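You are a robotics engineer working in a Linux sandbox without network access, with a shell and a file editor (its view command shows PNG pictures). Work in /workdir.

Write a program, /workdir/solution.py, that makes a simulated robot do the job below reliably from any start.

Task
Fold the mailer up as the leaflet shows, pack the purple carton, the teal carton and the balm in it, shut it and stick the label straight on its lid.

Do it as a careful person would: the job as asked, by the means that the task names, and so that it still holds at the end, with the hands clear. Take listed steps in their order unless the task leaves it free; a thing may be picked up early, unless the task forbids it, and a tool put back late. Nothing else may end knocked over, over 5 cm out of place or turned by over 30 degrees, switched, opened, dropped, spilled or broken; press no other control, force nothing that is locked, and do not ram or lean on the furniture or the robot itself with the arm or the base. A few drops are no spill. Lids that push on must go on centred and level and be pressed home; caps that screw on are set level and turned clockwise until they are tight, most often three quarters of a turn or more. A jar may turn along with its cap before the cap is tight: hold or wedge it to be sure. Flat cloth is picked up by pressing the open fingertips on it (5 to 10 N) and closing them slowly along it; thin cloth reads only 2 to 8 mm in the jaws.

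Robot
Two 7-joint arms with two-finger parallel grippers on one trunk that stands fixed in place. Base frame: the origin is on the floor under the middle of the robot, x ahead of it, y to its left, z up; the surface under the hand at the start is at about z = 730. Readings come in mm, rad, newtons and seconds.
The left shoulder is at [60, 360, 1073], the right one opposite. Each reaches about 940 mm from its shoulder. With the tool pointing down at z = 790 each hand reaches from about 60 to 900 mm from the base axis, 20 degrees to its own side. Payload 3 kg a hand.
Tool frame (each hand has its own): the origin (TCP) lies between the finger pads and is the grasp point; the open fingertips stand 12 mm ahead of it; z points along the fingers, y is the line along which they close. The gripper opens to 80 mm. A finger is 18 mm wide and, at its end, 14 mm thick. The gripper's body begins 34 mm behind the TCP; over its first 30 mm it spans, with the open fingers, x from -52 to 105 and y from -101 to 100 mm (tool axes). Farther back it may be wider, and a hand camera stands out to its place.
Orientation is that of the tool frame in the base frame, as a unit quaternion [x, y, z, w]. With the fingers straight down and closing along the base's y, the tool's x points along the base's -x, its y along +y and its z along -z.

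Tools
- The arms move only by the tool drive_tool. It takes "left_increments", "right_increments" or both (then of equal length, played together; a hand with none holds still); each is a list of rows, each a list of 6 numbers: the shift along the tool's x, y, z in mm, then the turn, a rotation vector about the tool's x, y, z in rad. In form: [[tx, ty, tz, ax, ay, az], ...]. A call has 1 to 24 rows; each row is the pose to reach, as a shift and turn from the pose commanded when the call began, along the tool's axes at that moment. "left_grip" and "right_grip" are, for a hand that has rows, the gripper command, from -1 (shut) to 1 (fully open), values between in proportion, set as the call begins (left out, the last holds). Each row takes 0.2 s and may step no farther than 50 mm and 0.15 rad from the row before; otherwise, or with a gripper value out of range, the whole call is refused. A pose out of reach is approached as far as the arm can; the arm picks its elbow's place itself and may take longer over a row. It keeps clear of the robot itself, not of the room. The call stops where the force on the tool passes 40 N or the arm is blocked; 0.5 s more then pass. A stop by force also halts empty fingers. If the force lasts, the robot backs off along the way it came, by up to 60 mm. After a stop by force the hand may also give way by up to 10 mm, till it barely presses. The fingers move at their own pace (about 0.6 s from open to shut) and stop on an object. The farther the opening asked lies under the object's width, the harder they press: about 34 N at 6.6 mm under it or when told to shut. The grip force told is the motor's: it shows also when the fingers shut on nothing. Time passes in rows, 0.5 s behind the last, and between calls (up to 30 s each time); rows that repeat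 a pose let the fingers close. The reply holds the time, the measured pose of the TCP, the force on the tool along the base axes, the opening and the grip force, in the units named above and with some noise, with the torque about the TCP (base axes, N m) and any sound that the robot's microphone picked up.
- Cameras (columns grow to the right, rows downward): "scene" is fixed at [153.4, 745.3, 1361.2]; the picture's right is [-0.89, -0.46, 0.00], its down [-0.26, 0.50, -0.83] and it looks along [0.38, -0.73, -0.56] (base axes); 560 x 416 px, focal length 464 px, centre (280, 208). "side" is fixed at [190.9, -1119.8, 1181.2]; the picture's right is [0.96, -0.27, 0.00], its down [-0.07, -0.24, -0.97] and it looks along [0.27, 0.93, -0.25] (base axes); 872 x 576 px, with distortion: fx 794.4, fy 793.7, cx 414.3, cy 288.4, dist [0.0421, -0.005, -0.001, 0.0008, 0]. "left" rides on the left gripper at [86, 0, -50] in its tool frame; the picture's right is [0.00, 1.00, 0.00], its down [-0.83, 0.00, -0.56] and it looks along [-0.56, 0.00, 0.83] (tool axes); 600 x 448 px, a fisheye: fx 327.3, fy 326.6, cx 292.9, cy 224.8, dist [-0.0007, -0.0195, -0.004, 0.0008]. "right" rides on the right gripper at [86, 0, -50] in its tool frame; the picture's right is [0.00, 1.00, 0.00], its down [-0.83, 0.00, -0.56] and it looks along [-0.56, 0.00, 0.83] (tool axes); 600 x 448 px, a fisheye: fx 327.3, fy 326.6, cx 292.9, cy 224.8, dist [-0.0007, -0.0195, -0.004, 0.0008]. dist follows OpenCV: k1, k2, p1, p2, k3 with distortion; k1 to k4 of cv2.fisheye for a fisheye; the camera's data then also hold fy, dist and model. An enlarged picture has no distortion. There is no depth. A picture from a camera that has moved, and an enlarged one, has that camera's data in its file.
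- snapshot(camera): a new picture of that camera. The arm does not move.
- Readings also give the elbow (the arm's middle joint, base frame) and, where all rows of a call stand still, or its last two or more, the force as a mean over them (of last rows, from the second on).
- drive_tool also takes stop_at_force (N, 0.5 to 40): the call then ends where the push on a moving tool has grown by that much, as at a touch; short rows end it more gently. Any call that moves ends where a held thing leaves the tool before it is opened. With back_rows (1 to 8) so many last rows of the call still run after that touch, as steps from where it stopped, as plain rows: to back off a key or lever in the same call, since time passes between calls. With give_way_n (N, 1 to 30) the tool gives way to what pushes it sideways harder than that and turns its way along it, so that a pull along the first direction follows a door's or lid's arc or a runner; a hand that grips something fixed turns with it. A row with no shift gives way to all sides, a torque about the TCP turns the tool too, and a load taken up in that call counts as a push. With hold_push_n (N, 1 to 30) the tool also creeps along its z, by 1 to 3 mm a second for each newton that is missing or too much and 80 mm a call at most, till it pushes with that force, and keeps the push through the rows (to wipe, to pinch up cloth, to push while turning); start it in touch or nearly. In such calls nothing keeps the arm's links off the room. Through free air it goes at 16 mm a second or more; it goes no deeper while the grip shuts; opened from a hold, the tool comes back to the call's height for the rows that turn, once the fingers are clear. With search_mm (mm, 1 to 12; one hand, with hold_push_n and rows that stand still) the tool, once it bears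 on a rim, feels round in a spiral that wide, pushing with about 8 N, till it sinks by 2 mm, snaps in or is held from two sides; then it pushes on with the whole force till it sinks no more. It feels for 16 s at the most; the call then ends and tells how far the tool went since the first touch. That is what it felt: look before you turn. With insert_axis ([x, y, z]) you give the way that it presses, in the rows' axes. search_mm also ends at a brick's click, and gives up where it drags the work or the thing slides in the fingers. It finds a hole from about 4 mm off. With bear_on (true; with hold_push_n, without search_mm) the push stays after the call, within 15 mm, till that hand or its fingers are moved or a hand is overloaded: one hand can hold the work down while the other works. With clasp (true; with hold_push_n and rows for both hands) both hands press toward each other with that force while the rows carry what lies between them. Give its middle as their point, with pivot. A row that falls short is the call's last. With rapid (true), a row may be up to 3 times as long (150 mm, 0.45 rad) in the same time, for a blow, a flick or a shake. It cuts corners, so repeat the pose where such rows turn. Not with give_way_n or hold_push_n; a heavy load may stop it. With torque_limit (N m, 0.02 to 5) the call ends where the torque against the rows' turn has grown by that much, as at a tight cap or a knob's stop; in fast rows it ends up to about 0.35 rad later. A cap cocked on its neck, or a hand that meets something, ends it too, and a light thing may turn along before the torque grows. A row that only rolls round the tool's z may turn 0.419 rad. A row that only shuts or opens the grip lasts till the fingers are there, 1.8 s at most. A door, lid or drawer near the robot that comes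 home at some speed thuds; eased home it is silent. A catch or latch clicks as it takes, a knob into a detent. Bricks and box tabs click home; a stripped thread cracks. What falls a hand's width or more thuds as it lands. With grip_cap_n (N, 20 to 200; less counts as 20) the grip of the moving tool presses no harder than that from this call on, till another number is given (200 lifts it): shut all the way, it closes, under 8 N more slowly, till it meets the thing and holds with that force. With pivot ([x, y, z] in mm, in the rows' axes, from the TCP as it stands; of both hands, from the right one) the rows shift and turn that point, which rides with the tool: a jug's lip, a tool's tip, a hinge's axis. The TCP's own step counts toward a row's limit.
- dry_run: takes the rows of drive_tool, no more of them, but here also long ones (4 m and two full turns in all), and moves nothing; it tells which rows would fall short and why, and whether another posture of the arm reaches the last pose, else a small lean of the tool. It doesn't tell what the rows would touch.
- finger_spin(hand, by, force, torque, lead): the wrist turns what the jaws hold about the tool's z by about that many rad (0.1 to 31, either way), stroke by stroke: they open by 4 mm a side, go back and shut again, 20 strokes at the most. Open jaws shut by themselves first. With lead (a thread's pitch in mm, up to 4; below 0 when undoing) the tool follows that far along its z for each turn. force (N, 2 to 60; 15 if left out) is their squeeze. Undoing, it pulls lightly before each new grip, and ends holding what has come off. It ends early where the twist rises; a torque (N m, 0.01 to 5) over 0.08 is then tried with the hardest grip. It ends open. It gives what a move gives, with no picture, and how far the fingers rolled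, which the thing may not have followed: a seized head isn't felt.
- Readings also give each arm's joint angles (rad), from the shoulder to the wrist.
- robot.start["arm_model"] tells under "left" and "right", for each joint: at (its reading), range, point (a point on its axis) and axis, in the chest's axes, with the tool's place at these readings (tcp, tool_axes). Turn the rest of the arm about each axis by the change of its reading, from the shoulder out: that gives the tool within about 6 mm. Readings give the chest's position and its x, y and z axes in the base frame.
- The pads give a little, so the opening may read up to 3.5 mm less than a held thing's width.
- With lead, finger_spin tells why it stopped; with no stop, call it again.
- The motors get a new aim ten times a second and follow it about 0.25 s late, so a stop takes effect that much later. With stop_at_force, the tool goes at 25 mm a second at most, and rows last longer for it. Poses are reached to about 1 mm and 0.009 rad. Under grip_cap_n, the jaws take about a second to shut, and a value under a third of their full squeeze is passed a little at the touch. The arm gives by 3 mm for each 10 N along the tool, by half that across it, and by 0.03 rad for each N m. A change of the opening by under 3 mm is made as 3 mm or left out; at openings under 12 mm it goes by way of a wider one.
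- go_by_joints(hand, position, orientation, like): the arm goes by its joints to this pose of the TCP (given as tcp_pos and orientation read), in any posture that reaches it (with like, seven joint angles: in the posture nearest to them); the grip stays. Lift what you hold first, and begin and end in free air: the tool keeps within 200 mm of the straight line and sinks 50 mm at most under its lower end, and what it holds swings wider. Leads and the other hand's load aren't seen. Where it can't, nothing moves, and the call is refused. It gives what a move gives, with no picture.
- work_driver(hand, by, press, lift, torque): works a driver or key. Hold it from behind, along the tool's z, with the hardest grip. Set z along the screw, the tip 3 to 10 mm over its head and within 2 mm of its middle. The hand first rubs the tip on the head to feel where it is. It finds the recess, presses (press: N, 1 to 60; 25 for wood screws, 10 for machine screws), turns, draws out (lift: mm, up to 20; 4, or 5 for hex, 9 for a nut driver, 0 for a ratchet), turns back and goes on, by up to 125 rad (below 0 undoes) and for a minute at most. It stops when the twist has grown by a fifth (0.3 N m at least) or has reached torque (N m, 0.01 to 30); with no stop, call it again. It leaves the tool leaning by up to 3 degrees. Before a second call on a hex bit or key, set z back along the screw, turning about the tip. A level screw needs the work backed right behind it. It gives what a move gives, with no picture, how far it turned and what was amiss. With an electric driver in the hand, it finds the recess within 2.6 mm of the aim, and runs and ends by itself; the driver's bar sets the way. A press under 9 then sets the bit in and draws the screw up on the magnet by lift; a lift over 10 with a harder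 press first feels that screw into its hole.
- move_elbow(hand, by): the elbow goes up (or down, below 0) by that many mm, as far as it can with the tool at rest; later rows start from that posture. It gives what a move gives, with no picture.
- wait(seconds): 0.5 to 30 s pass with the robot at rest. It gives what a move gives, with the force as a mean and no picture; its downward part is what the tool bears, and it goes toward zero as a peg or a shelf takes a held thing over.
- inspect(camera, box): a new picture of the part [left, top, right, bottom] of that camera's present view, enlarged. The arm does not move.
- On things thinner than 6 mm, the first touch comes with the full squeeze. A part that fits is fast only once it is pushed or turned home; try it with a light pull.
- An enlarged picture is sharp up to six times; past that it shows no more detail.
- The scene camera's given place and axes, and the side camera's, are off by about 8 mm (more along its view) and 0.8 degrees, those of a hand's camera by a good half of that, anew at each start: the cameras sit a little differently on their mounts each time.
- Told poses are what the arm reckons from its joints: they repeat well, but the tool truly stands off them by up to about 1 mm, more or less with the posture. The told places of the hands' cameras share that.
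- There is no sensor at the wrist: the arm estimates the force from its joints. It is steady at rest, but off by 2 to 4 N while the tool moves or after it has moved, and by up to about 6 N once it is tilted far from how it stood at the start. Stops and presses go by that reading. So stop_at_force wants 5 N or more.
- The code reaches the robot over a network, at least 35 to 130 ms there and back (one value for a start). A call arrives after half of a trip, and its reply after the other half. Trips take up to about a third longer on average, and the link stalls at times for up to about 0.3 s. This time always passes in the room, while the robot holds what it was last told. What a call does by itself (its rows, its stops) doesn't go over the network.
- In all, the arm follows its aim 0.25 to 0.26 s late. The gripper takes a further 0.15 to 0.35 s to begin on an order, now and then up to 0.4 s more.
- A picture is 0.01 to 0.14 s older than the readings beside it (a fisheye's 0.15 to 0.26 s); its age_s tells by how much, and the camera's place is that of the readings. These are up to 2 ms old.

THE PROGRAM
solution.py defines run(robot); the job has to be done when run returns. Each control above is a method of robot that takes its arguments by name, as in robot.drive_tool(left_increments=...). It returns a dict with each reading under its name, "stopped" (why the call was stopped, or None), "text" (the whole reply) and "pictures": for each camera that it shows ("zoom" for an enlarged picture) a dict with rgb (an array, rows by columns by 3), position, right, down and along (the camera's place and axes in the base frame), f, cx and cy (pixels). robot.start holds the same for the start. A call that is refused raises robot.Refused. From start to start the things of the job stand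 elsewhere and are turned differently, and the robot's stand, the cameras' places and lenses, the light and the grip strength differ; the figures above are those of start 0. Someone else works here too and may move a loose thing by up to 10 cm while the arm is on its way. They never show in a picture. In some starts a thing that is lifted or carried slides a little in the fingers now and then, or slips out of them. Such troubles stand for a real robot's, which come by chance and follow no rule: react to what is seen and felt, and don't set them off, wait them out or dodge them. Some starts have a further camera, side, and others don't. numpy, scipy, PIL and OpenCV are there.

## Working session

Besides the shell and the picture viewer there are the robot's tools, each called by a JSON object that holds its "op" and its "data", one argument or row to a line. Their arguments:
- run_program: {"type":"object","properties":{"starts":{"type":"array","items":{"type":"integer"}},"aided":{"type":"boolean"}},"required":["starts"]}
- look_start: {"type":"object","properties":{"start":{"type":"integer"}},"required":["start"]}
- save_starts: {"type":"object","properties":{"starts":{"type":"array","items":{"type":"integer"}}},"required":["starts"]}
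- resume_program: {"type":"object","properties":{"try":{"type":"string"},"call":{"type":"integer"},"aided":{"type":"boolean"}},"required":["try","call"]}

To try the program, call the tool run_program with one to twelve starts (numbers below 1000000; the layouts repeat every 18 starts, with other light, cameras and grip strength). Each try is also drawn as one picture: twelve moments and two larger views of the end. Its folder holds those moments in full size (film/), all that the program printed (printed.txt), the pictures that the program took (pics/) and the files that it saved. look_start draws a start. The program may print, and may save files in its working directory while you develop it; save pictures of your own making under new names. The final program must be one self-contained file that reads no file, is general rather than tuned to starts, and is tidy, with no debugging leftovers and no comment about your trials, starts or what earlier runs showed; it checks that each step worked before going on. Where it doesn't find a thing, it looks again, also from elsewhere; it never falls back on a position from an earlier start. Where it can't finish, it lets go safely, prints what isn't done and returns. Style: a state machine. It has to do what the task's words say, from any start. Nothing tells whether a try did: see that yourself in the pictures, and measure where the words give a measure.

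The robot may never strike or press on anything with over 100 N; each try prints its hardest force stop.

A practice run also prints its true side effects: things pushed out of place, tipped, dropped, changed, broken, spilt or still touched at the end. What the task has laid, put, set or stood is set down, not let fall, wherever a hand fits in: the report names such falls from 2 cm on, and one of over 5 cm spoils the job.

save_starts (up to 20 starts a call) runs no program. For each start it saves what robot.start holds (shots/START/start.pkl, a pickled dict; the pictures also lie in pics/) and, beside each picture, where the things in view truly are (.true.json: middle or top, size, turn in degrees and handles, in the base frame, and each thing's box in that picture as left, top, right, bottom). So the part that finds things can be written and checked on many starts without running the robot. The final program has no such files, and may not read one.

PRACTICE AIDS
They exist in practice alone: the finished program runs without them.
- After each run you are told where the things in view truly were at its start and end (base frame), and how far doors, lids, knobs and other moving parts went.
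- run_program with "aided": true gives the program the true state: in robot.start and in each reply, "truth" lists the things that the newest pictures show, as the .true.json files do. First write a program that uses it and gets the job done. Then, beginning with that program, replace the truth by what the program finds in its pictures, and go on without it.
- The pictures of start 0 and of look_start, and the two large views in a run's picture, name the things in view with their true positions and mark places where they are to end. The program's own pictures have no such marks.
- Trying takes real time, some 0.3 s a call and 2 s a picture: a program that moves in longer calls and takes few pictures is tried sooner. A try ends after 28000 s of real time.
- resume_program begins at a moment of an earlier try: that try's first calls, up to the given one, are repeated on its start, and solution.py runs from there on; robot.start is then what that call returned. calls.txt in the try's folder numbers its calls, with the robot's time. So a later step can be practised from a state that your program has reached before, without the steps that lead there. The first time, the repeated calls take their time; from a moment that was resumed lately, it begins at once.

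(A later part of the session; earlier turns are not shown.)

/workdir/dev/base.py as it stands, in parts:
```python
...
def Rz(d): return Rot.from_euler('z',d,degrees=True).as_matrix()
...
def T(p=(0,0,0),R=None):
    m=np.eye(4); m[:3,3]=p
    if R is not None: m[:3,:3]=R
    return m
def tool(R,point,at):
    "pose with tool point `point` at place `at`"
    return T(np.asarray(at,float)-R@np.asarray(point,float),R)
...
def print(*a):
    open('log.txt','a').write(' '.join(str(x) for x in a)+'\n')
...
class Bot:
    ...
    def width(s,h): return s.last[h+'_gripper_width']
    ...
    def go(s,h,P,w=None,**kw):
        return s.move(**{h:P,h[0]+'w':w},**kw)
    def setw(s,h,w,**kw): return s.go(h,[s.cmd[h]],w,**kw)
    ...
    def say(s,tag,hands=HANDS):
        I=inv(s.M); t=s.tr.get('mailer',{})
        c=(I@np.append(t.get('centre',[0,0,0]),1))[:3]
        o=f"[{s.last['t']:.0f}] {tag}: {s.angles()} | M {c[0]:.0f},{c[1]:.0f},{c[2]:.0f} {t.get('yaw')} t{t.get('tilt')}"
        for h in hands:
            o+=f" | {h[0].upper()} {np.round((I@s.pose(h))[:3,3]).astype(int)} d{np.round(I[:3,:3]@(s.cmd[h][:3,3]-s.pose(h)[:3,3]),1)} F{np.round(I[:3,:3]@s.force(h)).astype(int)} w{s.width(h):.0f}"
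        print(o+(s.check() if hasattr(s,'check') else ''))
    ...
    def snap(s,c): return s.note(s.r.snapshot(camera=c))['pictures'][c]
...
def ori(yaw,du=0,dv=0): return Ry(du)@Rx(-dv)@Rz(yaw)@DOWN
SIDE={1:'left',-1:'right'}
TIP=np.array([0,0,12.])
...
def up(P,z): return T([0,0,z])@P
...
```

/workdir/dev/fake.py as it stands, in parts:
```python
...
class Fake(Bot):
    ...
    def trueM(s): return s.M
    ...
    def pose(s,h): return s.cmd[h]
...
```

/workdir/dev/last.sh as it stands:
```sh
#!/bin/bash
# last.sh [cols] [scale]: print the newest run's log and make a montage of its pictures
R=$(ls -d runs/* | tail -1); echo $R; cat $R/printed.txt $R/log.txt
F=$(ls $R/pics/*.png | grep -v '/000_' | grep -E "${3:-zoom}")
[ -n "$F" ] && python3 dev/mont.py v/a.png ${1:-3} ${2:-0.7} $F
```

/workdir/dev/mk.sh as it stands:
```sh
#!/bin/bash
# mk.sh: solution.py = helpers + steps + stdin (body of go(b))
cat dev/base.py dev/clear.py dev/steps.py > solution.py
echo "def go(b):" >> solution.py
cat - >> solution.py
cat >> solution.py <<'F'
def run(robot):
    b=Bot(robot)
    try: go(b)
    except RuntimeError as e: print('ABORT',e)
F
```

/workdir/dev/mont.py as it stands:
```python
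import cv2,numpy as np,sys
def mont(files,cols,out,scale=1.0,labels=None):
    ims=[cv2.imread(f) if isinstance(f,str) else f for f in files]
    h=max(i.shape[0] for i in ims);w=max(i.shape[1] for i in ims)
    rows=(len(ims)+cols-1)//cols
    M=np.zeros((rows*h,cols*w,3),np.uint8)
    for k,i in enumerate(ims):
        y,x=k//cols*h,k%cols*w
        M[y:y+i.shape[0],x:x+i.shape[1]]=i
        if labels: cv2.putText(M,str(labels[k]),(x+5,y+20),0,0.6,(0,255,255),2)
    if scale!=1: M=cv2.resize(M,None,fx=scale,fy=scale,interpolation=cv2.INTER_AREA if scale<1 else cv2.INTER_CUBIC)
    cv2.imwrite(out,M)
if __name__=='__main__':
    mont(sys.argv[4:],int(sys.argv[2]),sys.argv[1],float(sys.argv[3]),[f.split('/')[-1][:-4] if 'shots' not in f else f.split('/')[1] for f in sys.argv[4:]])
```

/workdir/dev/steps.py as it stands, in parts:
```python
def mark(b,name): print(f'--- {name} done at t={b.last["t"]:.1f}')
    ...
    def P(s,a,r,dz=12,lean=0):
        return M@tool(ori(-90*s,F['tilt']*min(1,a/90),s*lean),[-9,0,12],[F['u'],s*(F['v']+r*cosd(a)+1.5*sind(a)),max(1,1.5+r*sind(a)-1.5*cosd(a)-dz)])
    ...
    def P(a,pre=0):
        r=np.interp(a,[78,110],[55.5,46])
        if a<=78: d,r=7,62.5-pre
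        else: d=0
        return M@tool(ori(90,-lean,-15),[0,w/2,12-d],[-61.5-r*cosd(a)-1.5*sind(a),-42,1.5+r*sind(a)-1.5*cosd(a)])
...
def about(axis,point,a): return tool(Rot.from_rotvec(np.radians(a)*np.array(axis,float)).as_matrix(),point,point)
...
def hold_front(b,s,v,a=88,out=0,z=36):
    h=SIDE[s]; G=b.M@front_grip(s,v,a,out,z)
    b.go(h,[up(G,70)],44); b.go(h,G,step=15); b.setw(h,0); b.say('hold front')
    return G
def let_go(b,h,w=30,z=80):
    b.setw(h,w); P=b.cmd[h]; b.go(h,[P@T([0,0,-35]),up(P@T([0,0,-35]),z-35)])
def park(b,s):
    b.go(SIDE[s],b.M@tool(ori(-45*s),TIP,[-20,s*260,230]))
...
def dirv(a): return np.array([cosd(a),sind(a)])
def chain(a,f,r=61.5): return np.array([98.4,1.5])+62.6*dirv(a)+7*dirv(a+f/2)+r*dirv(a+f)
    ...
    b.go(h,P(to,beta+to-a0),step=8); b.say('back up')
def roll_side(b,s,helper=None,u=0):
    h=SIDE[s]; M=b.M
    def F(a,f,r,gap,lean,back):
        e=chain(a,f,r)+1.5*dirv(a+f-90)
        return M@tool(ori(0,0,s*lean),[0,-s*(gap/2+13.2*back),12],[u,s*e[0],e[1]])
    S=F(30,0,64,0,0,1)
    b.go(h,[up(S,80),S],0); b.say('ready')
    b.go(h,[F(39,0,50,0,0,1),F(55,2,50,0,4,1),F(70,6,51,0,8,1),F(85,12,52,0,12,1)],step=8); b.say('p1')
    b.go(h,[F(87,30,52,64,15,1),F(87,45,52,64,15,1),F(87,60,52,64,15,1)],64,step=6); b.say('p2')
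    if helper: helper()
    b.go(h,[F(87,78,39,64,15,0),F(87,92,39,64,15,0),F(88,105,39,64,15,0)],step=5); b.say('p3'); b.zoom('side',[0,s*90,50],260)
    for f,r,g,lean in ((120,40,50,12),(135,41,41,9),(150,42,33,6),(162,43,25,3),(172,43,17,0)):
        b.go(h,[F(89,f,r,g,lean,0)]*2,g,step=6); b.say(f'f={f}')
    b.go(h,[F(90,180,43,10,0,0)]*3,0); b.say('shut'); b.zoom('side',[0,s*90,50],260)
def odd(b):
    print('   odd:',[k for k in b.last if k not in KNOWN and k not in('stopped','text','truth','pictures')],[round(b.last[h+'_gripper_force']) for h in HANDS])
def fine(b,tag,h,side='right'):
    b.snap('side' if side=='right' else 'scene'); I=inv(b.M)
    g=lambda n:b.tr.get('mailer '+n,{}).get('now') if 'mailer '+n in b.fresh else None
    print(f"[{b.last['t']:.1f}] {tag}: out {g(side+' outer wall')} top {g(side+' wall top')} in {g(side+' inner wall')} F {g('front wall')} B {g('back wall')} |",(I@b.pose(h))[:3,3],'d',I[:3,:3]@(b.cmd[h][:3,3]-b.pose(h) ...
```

```bash
cd /workdir; python3 - <<'E'
s=open('dev/steps.py').read()
a=s.index('def roll_side'); e=s.index('def odd(')
s=s[:a]+'''def roll_side(b,s,helper=None,release=None,u=0):
    h=SIDE[s]; M=b.M
    def F(a,f,r,gap,lean,back):
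        e=chain(a,f,r)+1.5*dirv(a+f-90)
        return M@tool(ori(0,0,s*lean),[0,-s*(gap/2+13.2*back),12],[u,s*e[0],e[1]])
    S=F(30,0,64,0,0,1)
    b.go(h,[up(S,80),S],0,grip_cap_n=200); b.say('ready')
    b.go(h,[F(39,0,50,0,0,1),F(55,2,50,0,4,1),F(70,6,51,0,8,1),F(85,12,52,0,12,1)],step=8); b.say('p1')
    b.go(h,[F(87,30,52,64,15,1),F(87,45,52,64,15,1),F(87,60,52,64,15,1)],64,step=6); b.say('p2')
    if helper: helper()
    b.go(h,[F(87,78,39,64,15,0),F(87,92,39,64,15,0),F(88,105,39,64,15,0)],step=5); b.say('p3')
    for f,r,g,lean in ((120,40,50,12),(135,41,41,9),(150,41,33,6),(165,40,23,2)):
        b.go(h,[F(89,f,r,g,lean,0)]*2,g,step=6); b.say(f'f={f}')
        if f==135 and release: release()
    seat(b,s)
def seat(b,s):
    h=SIDE[s]; P=lambda z,a=0:b.M@tool(ori(0,a,0),TIP,[0,s*94.7,z]); side=SIDE[s]
    b.go(h,[P(25),P(26),P(27),P(27),P(27),P(27)],0); fine(b,'shut',h,side)
    b.go(h,[P(26)]*2,grip_cap_n=20)
    b.go(h,[P(18),P(14),P(12),P(12,4),P(12,0),P(12,-4),P(12,0)],step=3,turn=0.04); fine(b,'seated',h,side)
    b.go(h,P(22),step=5,grip_cap_n=200); b.setw(h,26); b.go(h,P(100)); fine(b,'off',h,side)
'''+s[e:]
open('dev/steps.py','w').write(s)
E
tail -3 runs/053_start0/calls.txt; bash dev/mk.sh <<'E'
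    b.snap('scene'); b.trueM()
    G=hold_front(b,-1,-66,88,8,38); b.go('right',up(G,-2),grip_cap_n=200)
    def release(): let_go(b,'right',30,110); park(b,-1)
    roll_side(b,1,None,release); mark(b,'roll2')
    b.go('left',T([450,330,1040],ori(0)),80)
    b.go('right',T([620,-150,1000],ori(0)),80); b.snap('right'); b.say('look')
    for n in ('purple carton','teal carton','balm','label','label feeder','mailer inside'): print(b.tr.get(n))
    b.go('right',b.M@T([60,0,290],ori(0)),80); b.snap('right'); b.say('look')
E
```

```text
194 329.5 s snapshot
195 330.5 s drive_tool
196 330.5 s snapshot
```

{"op": "resume_program", "data": {
  "try": "053_start0",
  "call": 195,
  "aided": true
}}

```text
start 0: the program ran to its end; ended at 356 s after 13 calls; force stops 0; side effects: swap box left inner is still touched; picture: runs/054_start0/film.png
truly, at the start (base frame, mm): mailer middle [529.0, 147.0, 731.0], turned -106.0 degrees; purple carton middle [774.0, -134.0, 749.0], turned -12.0 degrees; mailer inside top [533.0, 146.0, 733.0], turned -106.0 degrees; teal carton middle [760.0, -189.0, 749.0], turned -15.0 degrees; balm middle [746.0, -244.0, 747.0], turned -18.0 degrees; label middle [410.0, -187.0, 805.0], turned -76.0 degrees; label feeder middle [447.0, -178.0, 767.0], turned -76.0 degrees; swatch stick middle [624.0, -368.0, 748.0], turned 89.0 degrees; swatch stick middle [658.0, -368.0, 748.0], turned 90.0 degrees; mailer front wall middle [440.0, 173.0, 731.0], turned to 0.0 degrees (shut 90.0, open 0.0); swatch stick middle [691.0, -368.0, 748.0], turned 91.0 degrees; mailer back wall middle [618.0, 121.0, 731.0], turned to -0.0 degrees (shut 90.0, open 0.0); mailer left outer wall middle [565.0, 272.0, 731.0], turned to 0.0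 degrees (shut 90.0, open 0.0); mailer right outer wall middle [492.0, 23.0, 731.0], turned to 0.0 degrees (shut 90.0, open 0.0); mailer left front ear middle [475.0, 291.0, 731.0], turned to -0.0 degrees (shut 90.0, open 0.0); mailer right front ear middle [406.0, 56.0, 731.0], turned to -0.0 degrees (shut 90.0, open 0.0)
truly, at the end (base frame, mm): mailer middle [449.0, 164.0, 731.0], turned -89.0 degrees; purple carton middle [774.0, -134.0, 749.0], turned -12.0 degrees; mailer inside top [453.0, 164.0, 733.0], turned -89.0 degrees; teal carton middle [760.0, -189.0, 749.0], turned -15.0 degrees; balm middle [746.0, -244.0, 747.0], turned -18.0 degrees; label middle [410.0, -187.0, 805.0], turned -76.0 degrees; mailer left inner wall middle [448.0, 233.0, 774.0], turned to 32.0 degrees (shut 90.0, open 0.0); mailer left wall top middle [447.0, 261.0, 794.0], turned to 98.4 degrees (shut 90.0, open 0.0); mailer left outer wall middle [447.0, 264.0, 763.0], turned to 88.4 degrees (shut 90.0, open 0.0); mailer left front ear middle [412.0, 259.0, 762.0], turned to 89.4 degrees (shut 90.0, open 0.0); mailer left back ear middle [483.0, 260.0, 763.0], turned to 89.4 degrees (shut 90.0, open 0.0); mailer right wall top middle [451.0, 69.0, 795.0], turned to 86.1 degrees (shut 90.0, open 0.0); mailer right front ear middle [416.0, 69.0, 762.0], turned to 89.5 degrees (shut 90.0, open 0.0); mailer front wall middle [387.0, 163.0, 763.0], turned to 88.3 degrees (shut 90.0, open 0.0); mailer back wall middle [512.0, 166.0, 763.0], turned to 87.2 degrees (shut 90.0, open 0.0); mailer right inner wall middle [451.0, 73.0, 764.0], turned to 93.2 degrees (shut 90.0, open 0.0)
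truly, parts that move: mailer front wall turns from 90 (shut) to 0 (open) degrees: 0 at the start, 0 to 88.3 on the way, 88.3 at the end; mailer back wall turns from 90 (shut) to 0 (open) degrees: -0 at the start, -0 to 87.2 on the way, 87.2 at the end; mailer left outer wall turns from 90 (shut) to 0 (open) degrees: 0 at the start, 0 to 90.4 on the way, 88.4 at the end; mailer right outer wall turns from 90 (shut) to 0 (open) degrees: 0 at the start, 0 to 90.3 on the way, 89.6 at the end; mailer left front ear turns from 90 (shut) to 0 (open) degrees: -0 at the start, -0 to 90 on the way, 89.4 at the end; mailer right front ear turns from 90 (shut) to 0 (open) degrees: -0 at the start, -0 to 89.9 on the way, 89.5 at the end; mailer right wall top turns from 90 (shut) to 0 (open) degrees: 69.5 at the start, 68 to 86.9 on the way, 86.1 at the end; mailer right inner wall turns from 90 (shut) to 0 (open) degrees: 109.2 at the start, 93.2 to 112 on the way, 93.2 at the end
```

```bash
cd /workdir; bash dev/last.sh 2 1 'right' | sed 's/ !.*//' | cut -c1-250
```

```text
runs/054_start0
[338] hold front: BW=87 FW=88 LBE=82 LFE=82 RBE=90 RFE=90 RIW=93 RLW=96 ROW=90 RWT=86 | M 1,-0,2 -89.0 t0 | L [-18 260 244] d[0.1 0.1 -0.1] F[0 1 0] w30 | R [-63 -68  51] d[-0.5 -0.1 -0.9] F[ 1 -1  1] w3
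[342] ready: FW=88 LFE=83 LOW=37 RBE=90 RFE=90 RIW=93 ROW=90 RWT=86 | M 1,-0,1 -89.0 t0 | L [  0 229  79] d[0.4 -0.6 -0.4] F[0 0 0] w0 | R [-62 -67  50] d[-0.7 -1.1 -2.6] F[-1 -3  6] w3
[346] p1: FW=88 LFE=89 LIW=4 LOW=86 LWT=4 RBE=90 RFE=90 RIW=93 ROW=90 RWT=86 | M 1,-0,2 -89.0 t0 | L [  0 115 132] d[0.4 -1.0 0.0] F[-1  3  0] w0 | R [-63 -67  50] d[-0.5 -0.7 -2.6] F[ 1 -2  4] w3
[349] p2: FW=88 LBE=90 LFE=90 LIW=14 LOW=90 LWT=39 RFE=90 RIW=93 ROW=90 RWT=86 | M 1,-0,2 -89.0 t0 | L [  0 103 101] d[0.3 -0.5 -0.9] F[-1  0  4] w64 | R [-63 -67  50] d[-0.6 -0.7 -2.6] F[0 0 4] w3
[351] p3: FW=88 LBE=90 LFE=90 LIW=10 LOW=90 LWT=87 RFE=90 RIW=93 ROW=90 RWT=86 | M 0,-0,2 -89.0 t0 | L [ 0 92 65] d[0.1 -0.7 -0.7] F[-1  1  2] w64 | R [-63 -67  50] d[-0.5 -0.7 -2.6] F[0 0 5] w3
[352] f=120: FW=88 LBE=89 LFE=89 LIW=17 LOW=88 LWT=98 RFE=90 RIW=93 ROW=90 RWT=86 | M 0,-0,1 -89.0 t0 | L [ 0 85 57] d[-0.2 -0.3 -0.8] F[-2  0  2] w50 | R [-63 -67  50] d[-0.4 -0.8 -2.6] F[-1 -1  5] w3
[354] f=135: FW=88 LBE=89 LFE=89 LIW=32 LOW=88 LWT=98 RFE=90 RIW=93 ROW=90 RWT=86 | M 0,1,1 -89.0 t0 | L [-1 85 49] d[0.5 -0.1 -0.5] F[-2  0  4] w41 | R [-63 -67  50] d[-0.3 -1.0 -2.6] F[ 0 -1  4] w3
  TEXT right hand out of reach, approached as far as the arm can: row 3 (row 3: the arm would meet the other arm; short by 34.0 mm and 0.0 rad)
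ABORT reach
```

View /workdir/v/a.png

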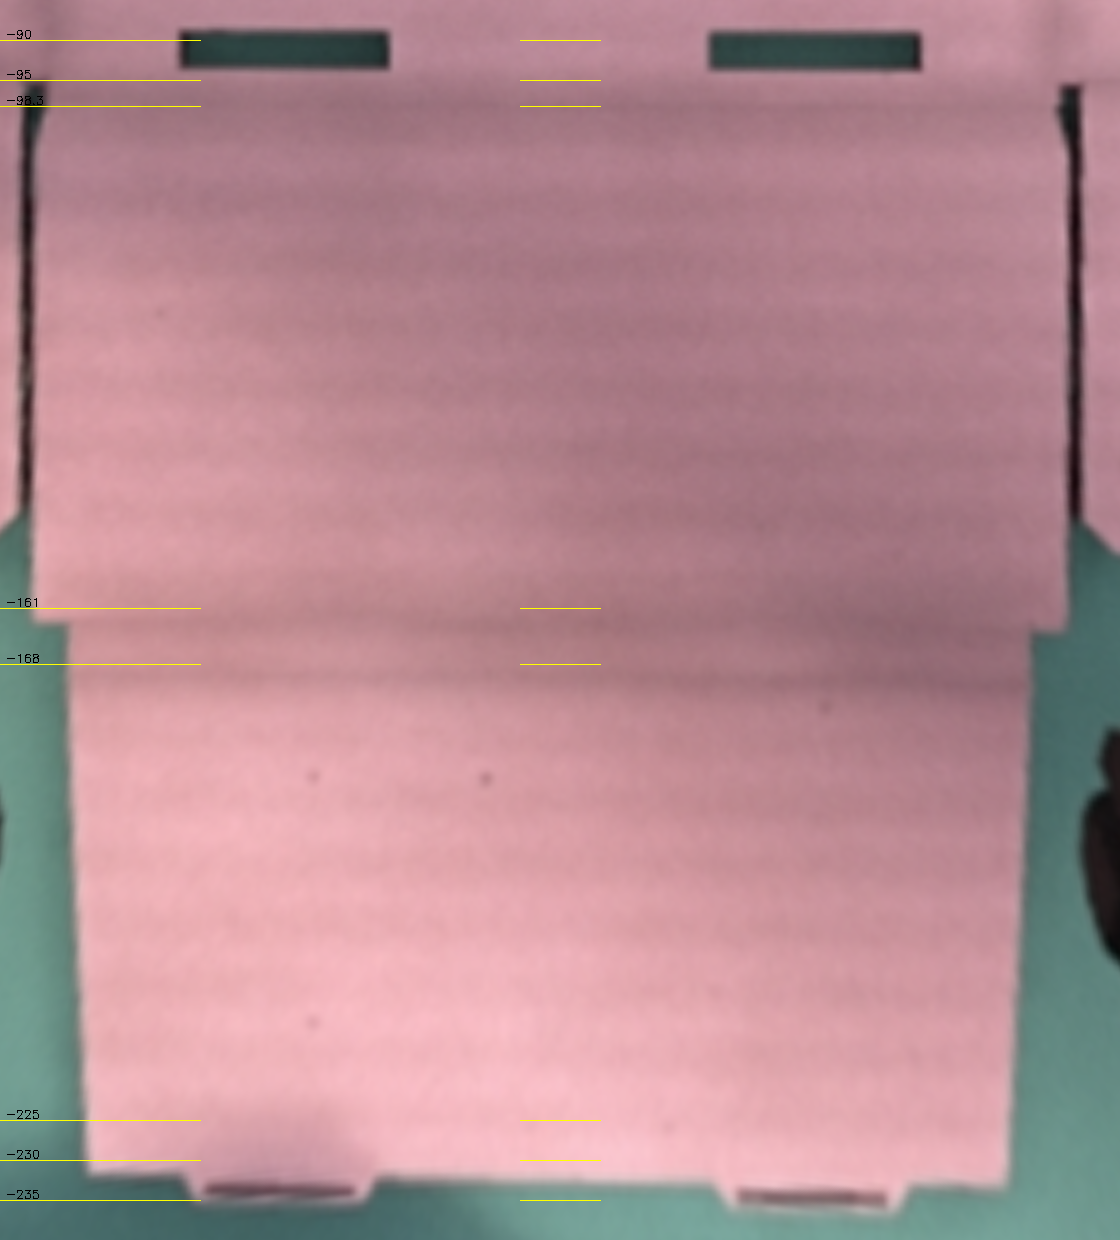

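```bash
cd /workdir; cat >> dev/steps.py <<'E'
def step_aside(b,s,w=30,rise=40):
    h=SIDE[s]; b.setw(h,w); P=b.cmd[h]@T([0,0,-rise])
    b.go(h,[P,T(b.M[:3,:3]@[0,s*60,15])@P,T(b.M[:3,:3]@[0,s*170,110])@P])
E
tail -4 runs/054_start0/calls.txt; bash dev/mk.sh <<'E'
    b.snap('scene'); b.M=T([449.5,162.5,730],Rz(1))
    s=1;h='left';M=b.M
    def F(a,f,r,gap,lean,back):
        e=chain(a,f,r)+1.5*dirv(a+f-90)
        return M@tool(ori(0,0,s*lean),[0,-s*(gap/2+13.2*back),12],[0,s*e[0],e[1]])
    step_aside(b,-1)
    for f,r,g,lean in ((150,41,33,6),(165,40,23,2)):
        b.go(h,[F(89,f,r,g,lean,0)]*2,g,step=6); b.say(f'f={f}')
    seat(b,1); mark(b,'roll2')
    b.go('left',T([450,330,1040],ori(0)),80)
    b.go('right',T([620,-150,1000],ori(0)),80); b.snap('right'); b.say('look')
    for n in ('purple carton','teal carton','balm','label','label feeder','mailer inside'): print(b.tr.get(n))
    b.go('right',b.M@T([60,0,290],ori(0)),80); b.snap('right'); b.say('look')
E
```

```text
205 352.5 s drive_tool
206 353.9 s drive_tool
207 355.0 s drive_tool
208 356.2 s drive_tool
```

{"op": "resume_program", "data": {
  "try": "054_start0",
  "call": 206,
  "aided": true
}}

```text
start 0: the program ran to its end; ended at 379 s after 19 calls; force stops 1, the hardest at 40 N; side effects: none; picture: runs/055_start0/film.png
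truly, at the start (base frame, mm): mailer middle [529.0, 147.0, 731.0], turned -106.0 degrees; purple carton middle [774.0, -134.0, 749.0], turned -12.0 degrees; mailer inside top [533.0, 146.0, 733.0], turned -106.0 degrees; teal carton middle [760.0, -189.0, 749.0], turned -15.0 degrees; balm middle [746.0, -244.0, 747.0], turned -18.0 degrees; label middle [410.0, -187.0, 805.0], turned -76.0 degrees; label feeder middle [447.0, -178.0, 767.0], turned -76.0 degrees; swatch stick middle [624.0, -368.0, 748.0], turned 89.0 degrees; swatch stick middle [658.0, -368.0, 748.0], turned 90.0 degrees; mailer front wall middle [440.0, 173.0, 731.0], turned to 0.0 degrees (shut 90.0, open 0.0); swatch stick middle [691.0, -368.0, 748.0], turned 91.0 degrees; mailer back wall middle [618.0, 121.0, 731.0], turned to -0.0 degrees (shut 90.0, open 0.0); mailer left outer wall middle [565.0, 272.0, 731.0], turned to 0.0 degrees (shut 90.0, open 0.0); mailer right outer wall middle [492.0, 23.0, 731.0], turned to 0.0 degrees (shut 90.0, open 0.0); mailer left front ear middle [475.0, 291.0, 731.0], turned to -0.0 degrees (shut 90.0, open 0.0); mailer right front ear middle [406.0, 56.0, 731.0], turned to -0.0 degrees (shut 90.0, open 0.0)
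truly, at the end (base frame, mm): mailer middle [448.0, 163.0, 731.0], turned -89.0 degrees; purple carton middle [774.0, -134.0, 749.0], turned -12.0 degrees; mailer inside top [452.0, 163.0, 733.0], turned -89.0 degrees; teal carton middle [760.0, -189.0, 749.0], turned -15.0 degrees; balm middle [746.0, -244.0, 747.0], turned -18.0 degrees; label middle [410.0, -187.0, 805.0], turned -76.0 degrees; mailer right lid wing middle [574.0, 81.0, 822.0], turned to 95.9 degrees (shut 90.0, open 0.0); mailer left lid wing middle [570.0, 253.0, 822.0], turned to 89.7 degrees (shut 90.0, open 0.0); mailer lid middle [573.0, 166.0, 799.0], turned to -83.0 degrees (shut 90.0, open 0.0); mailer right wall top middle [450.0, 68.0, 795.0], turned to 86.1 degrees (shut 90.0, open 0.0); mailer left wall top middle [447.0, 258.0, 795.0], turned to 78.9 degrees (shut 90.0, open 0.0); mailer back wall middle [511.0, 164.0, 763.0], turned to 87.4 degrees (shut 90.0, open 0.0); mailer tuck flap middle [660.0, 167.0, 806.0], turned to 0.0 degrees (shut 90.0, open 0.0); mailer right back ear middle [486.0, 69.0, 763.0], turned to 89.5 degrees (shut 90.0, open 0.0); mailer left back ear middle [482.0, 259.0, 763.0], turned to 89.5 degrees (shut 90.0, open 0.0); mailer right inner wall middle [450.0, 72.0, 764.0], turned to 93.2 degrees (shut 90.0, open 0.0)
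truly, parts that move: mailer front wall turns from 90 (shut) to 0 (open) degrees: 0 at the start, 0 to 88.3 on the way, 88.1 at the end; mailer back wall turns from 90 (shut) to 0 (open) degrees: -0 at the start, -0 to 87.4 on the way, 87.4 at the end; mailer left outer wall turns from 90 (shut) to 0 (open) degrees: 0 at the start, 0 to 90.4 on the way, 89.6 at the end; mailer right outer wall turns from 90 (shut) to 0 (open) degrees: 0 at the start, 0 to 89.6 on the way, 89.6 at the end; mailer left front ear turns from 90 (shut) to 0 (open) degrees: -0 at the start, -0 to 90 on the way, 89.5 at the end; mailer right front ear turns from 90 (shut) to 0 (open) degrees: -0 at the start, -0 to 89.5 on the way, 89.5 at the end; mailer right wall top turns from 90 (shut) to 0 (open) degrees: 86.1 at the start, 86.1 to 86.1 on the way, 86.1 at the end; mailer right inner wall turns from 90 (shut) to 0 (open) degrees: 93.2 at the start, 93.2 to 93.2 on the way, 93.2 at the end
```

```bash
cd /workdir; bash dev/last.sh 2 1 'right' | sed 's/ !.*//' | cut -c1-250
```

```text
runs/055_start0
[359] f=150: BW=87 FW=88 LBE=89 LFE=89 LIW=47 LLW=90 LOW=89 LWT=98 L=-83 RIW=93 | M -0,3,1 -89.0 t0 | L [ 0 88 42] d[-0.3 -0.2 0.2] F[0 1 3] w33 | R [ -64 -242  198] d[-0.6 0.2 2.1] F[0 0 0] w30
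[361] f=165: BW=87 FW=88 LBE=90 LFE=90 LIW=62 LLW=90 LOW=89 LWT=98 L=-83 RIW=93 | M -0,5,1 -89.0 t0 | L [ 0 93 38] d[-0.4 -1.1 0.2] F[-2  1  3] w23 | R [ -64 -242  199] d[-0.6 0.0 0.9] F[-1  0  1] w30
[362.4] shut: out 90.2 top 84.9 in 79.7 F 88.3 B 87.3 | [1.0 95.1 39.9] d [-1.0 -0.4 -0.9] F [-0.4 0.3 3.6] w 19.2 30.2 []
  TEXT stopped in row 8 (left hand): the force on the tool passed its limit at 40 N (the readings are from after the stop); the commanded pose is now the measured one
[366.2] seated: out 89.8 top 75.8 in 94.0 F 88.3 B 87.3 | [2.6 95.1 35.6] d [0.0 0.0 0.0] F [0.9 1.8 2.1] w 16.9 12.7 ['stops so far: 1, the hardest at 40 N', 'stopped in row 8 (left hand): the force on the tool passed its limit at 40 N (the readings
[369.8] off: out 89.6 top 78.9 in 100.3 F 88.1 B 87.4 | [-1.0 94.3 111.3] d [1.0 0.4 0.7] F [0.3 1.3 0.2] w 26.3 0.0 ['stops so far: 1, the hardest at 40 N']
--- roll2 done at t=369.8
[375] look: LBE=90 LFE=90 LIW=100 LLW=90 LOW=90 LWT=79 L=-83 RLW=96 | M -1,1,1 -89.0 t0 | L [  1 167 310] d[2.1 0.4 -0.2] F[1 1 1] w80 | R [ 164 -315  270] d[0.8 -0.1 -0.2] F[-1  0 -2] w80
{'name': 'purple carton', 'centre': [774.0, -134.0, 749.0], 'size': [74.0, 27.0, 27.0], 'yaw': -12.0, 'tilt': 0, 'foot_top_z': [736.0, 763.0]}
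{'name': 'teal carton', 'centre': [760.0, -189.0, 749.0], 'size': [74.0, 27.0, 27.0], 'yaw': -15.0, 'tilt': 0, 'foot_top_z': [736.0, 763.0]}
{'name': 'balm', 'centre': [746.0, -244.0, 747.0], 'size': [70.0, 26.0, 22.0], 'yaw': -18.0, 'tilt': 0, 'foot_top_z': [736.0, 758.0]}
{'name': 'label', 'centre': [410.0, -187.0, 805.0], 'size': [60.0, 90.0, 0.0], 'yaw': -76.0, 'tilt': 0, 'foot_top_z': [804.0, 806.0]}
{'name': 'label feeder', 'centre': [447.0, -178.0, 767.0], 'size': [120.0, 118.0, 75.0], 'yaw': -76.0, 'tilt': 0, 'foot_top_z': [730.0, 805.0]}
{'name': 'mailer inside', 'top': [452.0, 163.0, 733.0], 'size': [152.0, 96.0], 'yaw': -89.0}
[379] look: BW=87 LBE=90 LIW=100 LLW=90 LWT=79 L=-83 RBE=90 RLW=96 RWT=86 | M -1,1,1 -89.0 t0 | L [  1 167 310] d[2.0 0.5 -0.1] F[-1  2  1] w80 | R [ 60   0 289] d[0.1 0.2 0.6] F[-1  0  2] w80
```

View /workdir/v/a.png

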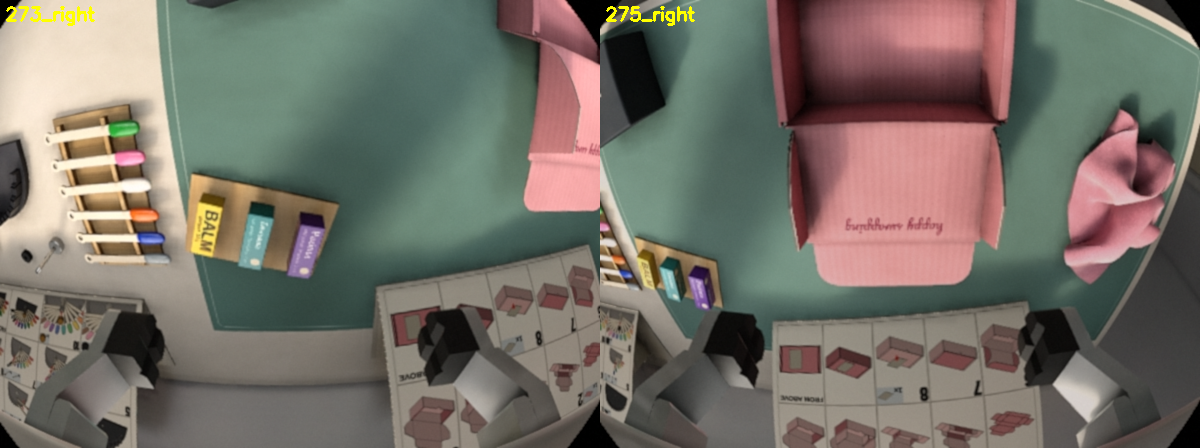

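```bash
cd /workdir; python3 - <<'E'
s=open('dev/steps.py').read()
a=s.index('def seat'); e=s.index('def odd(')
s=s[:a]+'''def seat(b,s):
    h=SIDE[s]; P=lambda z,a=0:b.M@tool(ori(0,a,0),TIP,[0,s*94.7,z]); side=SIDE[s]
    b.go(h,[P(24),P(24),P(25),P(26)],0); fine(b,'shut',h,side)
    for i in range(5):
        if b.width(h)<10.5: break
        b.go(h,[P(26,4),P(26,-4),P(26,0)],turn=0.05); fine(b,'rock',h,side)
    b.go(h,[P(24)]*2,grip_cap_n=20)
    for i in range(3):
        Z=b.cmd[h]
        b.go(h,[Z]*6+[Z@about((0,1,0),TIP,a) for a in (2,4,2,0,-2,-4,-2,0)],hold_push_n=22); b.cmd[h]=b.pose(h); heard='click' in b.last['text']; fine(b,'seated',h,side)
        if heard: break
    b.go(h,P(22),step=5,grip_cap_n=200); b.setw(h,26); b.go(h,P(100)); fine(b,'off',h,side)
'''+s[e:]
open('dev/steps.py','w').write(s)
E
tail -22 runs/055_start0/calls.txt | tr '\n' ';'; bash dev/mk.sh <<'E'
    b.snap('scene'); b.M=T([449.5,162.5,730],Rz(1))
    seat(b,1); mark(b,'roll2')
    b.go('left',T([450,330,1040],ori(0)),80)
E
```

```text
204 351.3 s drive_tool;205 352.5 s drive_tool;206 353.9 s drive_tool;207 353.9 s snapshot;208 355.1 s drive_tool;209 358.0 s drive_tool;210 359.2 s drive_tool;211 360.6 s drive_tool;212 362.4 s drive_tool;213 362.5 s snapshot;214 364.2 s drive_tool;215 366.2 s drive_tool;216 366.3 s snapshot;217 367.7 s drive_tool;218 368.8 s drive_tool;219 369.8 s drive_tool;220 369.9 s snapshot;221 371.6 s drive_tool;222 374.6 s drive_tool;223 374.6 s snapshot;224 379.3 s drive_tool;225 379.4 s snapshot;
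```

{"op": "resume_program", "data": {
  "try": "055_start0",
  "call": 211,
  "aided": true
}}

```text
start 0: the program ran to its end; ended at 376 s after 13 calls; force stops 0; side effects: none; picture: runs/056_start0/film.png
truly, at the start (base frame, mm): mailer middle [529.0, 147.0, 731.0], turned -106.0 degrees; purple carton middle [774.0, -134.0, 749.0], turned -12.0 degrees; mailer inside top [533.0, 146.0, 733.0], turned -106.0 degrees; teal carton middle [760.0, -189.0, 749.0], turned -15.0 degrees; balm middle [746.0, -244.0, 747.0], turned -18.0 degrees; label middle [410.0, -187.0, 805.0], turned -76.0 degrees; label feeder middle [447.0, -178.0, 767.0], turned -76.0 degrees; swatch stick middle [624.0, -368.0, 748.0], turned 89.0 degrees; swatch stick middle [658.0, -368.0, 748.0], turned 90.0 degrees; mailer front wall middle [440.0, 173.0, 731.0], turned to 0.0 degrees (shut 90.0, open 0.0); swatch stick middle [691.0, -368.0, 748.0], turned 91.0 degrees; mailer back wall middle [618.0, 121.0, 731.0], turned to -0.0 degrees (shut 90.0, open 0.0); mailer left outer wall middle [565.0, 272.0, 731.0], turned to 0.0 degrees (shut 90.0, open 0.0); mailer right outer wall middle [492.0, 23.0, 731.0], turned to 0.0 degrees (shut 90.0, open 0.0); mailer left front ear middle [475.0, 291.0, 731.0], turned to -0.0 degrees (shut 90.0, open 0.0); mailer right front ear middle [406.0, 56.0, 731.0], turned to -0.0 degrees (shut 90.0, open 0.0)
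truly, at the end (base frame, mm): mailer middle [450.0, 161.0, 731.0], turned -89.0 degrees; purple carton middle [774.0, -134.0, 749.0], turned -12.0 degrees; mailer inside top [454.0, 162.0, 733.0], turned -89.0 degrees; teal carton middle [760.0, -189.0, 749.0], turned -15.0 degrees; balm middle [746.0, -244.0, 747.0], turned -18.0 degrees; label middle [410.0, -187.0, 805.0], turned -76.0 degrees; label feeder middle [447.0, -178.0, 767.0], turned -76.0 degrees; mailer right wall top middle [452.0, 66.0, 795.0], turned to 86.1 degrees (shut 90.0, open 0.0); mailer right outer wall middle [452.0, 63.0, 763.0], turned to 89.6 degrees (shut 90.0, open 0.0); mailer right inner wall middle [452.0, 70.0, 764.0], turned to 93.3 degrees (shut 90.0, open 0.0); mailer right back ear middle [487.0, 67.0, 762.0], turned to 89.5 degrees (shut 90.0, open 0.0); mailer left wall top middle [449.0, 257.0, 795.0], turned to 80.9 degrees (shut 90.0, open 0.0); mailer left lid wing middle [570.0, 251.0, 824.0], turned to 89.7 degrees (shut 90.0, open 0.0); mailer right lid wing middle [573.0, 79.0, 824.0], turned to 95.9 degrees (shut 90.0, open 0.0); mailer left outer wall middle [449.0, 260.0, 763.0], turned to 89.6 degrees (shut 90.0, open 0.0); mailer left inner wall middle [449.0, 253.0, 765.0], turned to 98.3 degrees (shut 90.0, open 0.0)
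truly, parts that move: mailer front wall turns from 90 (shut) to 0 (open) degrees: 0 at the start, 0 to 89 on the way, 89 at the end; mailer back wall turns from 90 (shut) to 0 (open) degrees: -0 at the start, -0 to 88.8 on the way, 88.8 at the end; mailer left outer wall turns from 90 (shut) to 0 (open) degrees: 0 at the start, 0 to 89.9 on the way, 89.6 at the end; mailer right outer wall turns from 90 (shut) to 0 (open) degrees: 0 at the start, 0 to 89.6 on the way, 89.6 at the end; mailer left front ear turns from 90 (shut) to 0 (open) degrees: -0 at the start, -0 to 89.6 on the way, 89.5 at the end; mailer right front ear turns from 90 (shut) to 0 (open) degrees: -0 at the start, -0 to 89.5 on the way, 89.5 at the end; mailer left inner wall turns from 90 (shut) to 0 (open) degrees: 32.4 at the start, 31.9 to 106.1 on the way, 98.3 at the end; mailer left wall top turns from 90 (shut) to 0 (open) degrees: 98.5 at the start, 74.1 to 98.5 on the way, 80.9 at the end
```

```bash
cd /workdir; cat $(ls -d runs/* | tail -1)/log.txt | sed 's/ !.*//' | cut -c1-260; tail -3 $(ls -d runs/* | tail -1)/calls.txt
```

```text
[362.6] shut: out 89.9 top 85.1 in 79.9 F 88.3 B 87.3 | [-0.1 94.3 38.4] d [0.1 0.4 -0.4] F [-0.1 -0.8 4.3] w 19.2 28.6 []
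[364.8] rock: out 89.8 top 74.1 in 106.1 F 88.0 B 87.4 | [0.7 94.4 40.1] d [-0.7 0.3 -2.1] F [-0.4 -1.1 7.4] w 9.4 33.8 []
  TEXT heard: click, click
[369.9] seated: out 89.7 top 80.8 in 99.6 F 88.9 B 88.7 | [0.8 94.0 35.3] d [0.0 0.0 0.0] F [-2.3 -0.8 20.8] w 9.4 20.4 ['heard: click, click']
[373.9] off: out 89.6 top 80.9 in 98.3 F 89.0 B 88.8 | [-0.1 95.6 105.9] d [0.1 -0.9 6.1] F [-0.2 0.9 0.5] w 26.5 0.0 []
--- roll2 done at t=373.9
222 373.9 s drive_tool
223 374.0 s snapshot
224 375.9 s drive_tool
```

```bash
cd /workdir; for r in runs/03[0-9]_start0; do grep -E "\] (in|s1|s1 off|ready|90|170|held|rel):" $r/log.txt | sed 's/ !.*//' | cut -c1-200 | sed "s|^|${r:5:3} |"; done | tail -16; sed -n '/^def go(b)/,/^def run/p' runs/036_start0/solution.py runs/040_start0/solution.py runs/041_start0/solution.py runs/043_start0/solution.py; cat dev/off.py
```

```text
035 [63] 170: LLW=172 RLW=172 | M -2,2,2 -89.0 t0 | L [199  57  21] d[-0.7 0.6 -1.3] F[-3  1  2] w0 | R [199 -57  21] d[-1.3 -1.1 -1.6] F[2 0 5] w0
035 [66] held: LLW=172 RLW=172 | M -2,2,2 -89.0 t0 | L [199  57  21] d[-0.7 0.6 -1.3] F[-3  0  2] w0 | R [199 -57  21] d[-1.3 -1.0 -1.6] F[2 0 5] w0
035 [68] rel: LLW=97 RLW=98 | M -2,2,2 -89.0 t0 | L [199 104  54] d[-0.7 -0.0 0.7] F[0 1 0] w0 | R [ 199 -103   55] d[-0.6 -1.1 -0.2] F[0 0 0] w0
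035 [96] held: BW=134 FW=80 L=-130 RLW=90 | M 0,1,2 -89.0 t0 | L [-68 -30  36] d[-0.0 0.4 0.6] F[-3  0  0] w3 | R [ 76 -86  74] d[-0.6 -1.1 -2.4] F[ 1 -1  7] w3
036 [24] in:  | M 0,0,1 -90.0 t0 | L [92 52 18] d[-2.6 0.3 -7.4] F[ 0  1 20] w80 | R [-98 -44  11] d[3.1 0.2 -0.6] F[-9 -2  5] w57
036 [41] rel: FW=86 RFE=-12 | M 2,0,1 -89.0 t0 | L [92 52 18] d[-3.3 -0.1 -7.4] F[ 3  1 18] w79 | R [-59 -44  76] d[-0.8 0.3 0.4] F[0 0 0] w56
036 [48] in:  | M 0,0,2 -89.0 t0 | L [199 111  15] d[-0.7 -5.7 -0.5] F[-1 13  4] w62 | R [ 200 -110   15] d[-1.7 4.2 -0.4] F[ -2 -11   4] w62
036 [50] s1: LLW=28 RLW=26 | M 0,0,2 -89.0 t0 | L [199 105  40] d[-0.9 -5.6 -0.8] F[-1 13  4] w62 | R [ 200 -104   39] d[-1.9 4.4 0.1] F[  1 -12   2] w62
036 [52] s1 off: LLW=9 RLW=9 | M -1,0,2 -89.0 t0 | L [198 119  62] d[-0.2 0.2 0.6] F[1 0 0] w60 | R [ 199 -118   62] d[-0.9 -0.7 0.6] F[ 0 -1 -2] w60
036 [56] ready: LLW=9 RLW=9 | M -1,0,2 -89.0 t0 | L [199 156  13] d[-0.6 0.3 0.3] F[2 0 1] w0 | R [ 199 -155   13] d[-0.8 -0.6 0.4] F[0 0 1] w0
036 [59] 90: LLW=90 RLW=90 | M -1,0,2 -89.0 t0 | L [198  97  56] d[-0.4 0.0 -0.4] F[-2  2  2] w0 | R [199 -97  56] d[-0.7 -0.2 -0.4] F[ 1 -3  3] w0
036 [61] 170: LLW=172 RLW=172 | M -1,0,2 -89.0 t0 | L [199  58  21] d[-0.8 0.2 -1.3] F[-2  2  4] w0 | R [199 -57  21] d[-0.8 -0.5 -1.7] F[ 0 -2  4] w0
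036 [64] held: LLW=172 RLW=172 | M -1,0,2 -89.0 t0 | L [199  58  21] d[-0.8 0.2 -1.3] F[-2  2  4] w0 | R [199 -57  21] d[-0.8 -0.5 -1.7] F[ 0 -2  4] w0
036 [65] rel: LLW=97 RLW=97 | M -1,0,2 -89.0 t0 | L [198 104  55] d[-0.2 0.2 -0.3] F[0 1 0] w0 | R [ 199 -103   54] d[-0.8 -0.9 0.5] F[1 0 0] w0
038 [94] held: FW=87 LFE=-12 LLW=89 L=72 RFE=-12 TF=-80 | M -15,0,2 -87.0 t0 | L [99 92 86] d[-8.2 -4.7 -11.7] F[11 12 24] w3 | R [-78 -30  48] d[6.7 2.7 0.5] F[-14 -11   6] w5
039 [94] held: BW=3 FW=89 LLW=89 L=48 RFE=-12 | M -47,-3,2 -88.0 t1 | L [98 87 82] d[0.3 0.1 -0.1] F[2 2 3] w3 | R [-21 -43  17] d[-0.0 -0.3 -0.2] F[-1 -1  2] w80
def go(b):
    b.trueM()
    front_wall(b); mark(b,'front')
    raise_pair(b,WING); crease_pair(b,WING,2); mark(b,'wings')
    back_wall(b); park(b,-1); let_go(b,'left'); mark(b,'back')
    b.trueM(); G=hold_front(b,1,66,88,20)
    ear(b,-1,1); ear(b,-1,-1); park(b,-1); mark(b,'right ears')
    b.zoom('side',[50,0,50],500)
    prelift(b,-1,G); mark(b,'prelift')
    b.zoom('side',[50,0,50],500)
def run(robot):
def go(b):
    b.snap('scene'); b.trueM(); b.say('start')
    back_wall(b); park(b,1); park(b,-1); b.snap('scene'); b.say('end'); mark(b,'back')
    b.zoom('side',[40,0,50],450); b.zoom('scene',[40,0,50],450)
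def run(robot):
def go(b):
    b.snap('scene'); b.trueM(); b.say('start')
    ears(b,-1); park(b,-1); b.snap('scene'); b.trueM(); ears(b,1); park(b,1); park(b,-1); b.snap('scene'); b.say('end'); mark(b,'ears')
    b.zoom('side',[40,0,50],450); b.zoom('scene',[40,0,50],450)
def run(robot):
def go(b):
    b.snap('scene'); b.trueM(); b.say('start')
    b.go('right',tool(ori(45),TIP,[450,-400,1000]))
    tip_box(b,-1,1,top=80); b.trueM(); b.zoom('side',[40,0,50],450)
    tip_box(b,1,1,top=80); b.say('end'); mark(b,'tip')
    b.zoom('side',[40,0,50],450); b.zoom('scene',[40,0,50],450)
def run(robot):
import sys; sys.path.insert(0,'/workdir/dev')
from arm import Arm,gap
exec(open('/workdir/dev/base.py').read().replace('def print','def _p'))
exec(open('/workdir/dev/clear.py').read())
AL,AR=Arm('left'),Arm('right')
def solve(A,P,fresh):
    if fresh:
        A.q=A.q0.copy(); X=A.fk(A.q)
        for t in np.linspace(0,1,6)[1:]: A.ik(between(X,P,t),6)
    return A.ik(P,8)
def ev(pairs,wl=40,wr=40,hands=True):
    "pairs: list of (PL,PR); returns min arm gap, min hand gap, min joint margin, max err"
    g=hg=(999,);jm=(9,);err=0
    for i,(PL,PR) in enumerate(pairs):
        for n,A,P in(('L',AL,PL),('R',AR,PR)):
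            err=max(err,solve(A,P,i==0)); m,j=A.margin(); jm=min(jm,(round(float(m),2),n+str(j),i))
        d,k=gap(AL,AR); g=min(g,(round(d),k,i))
        if hands: d,k=hands_gap(PL,wl,PR,wr); hg=min(hg,(round(d),k,i))
    return f'arm{g} hand{hg} jm{jm} err{err:.0f}'
```

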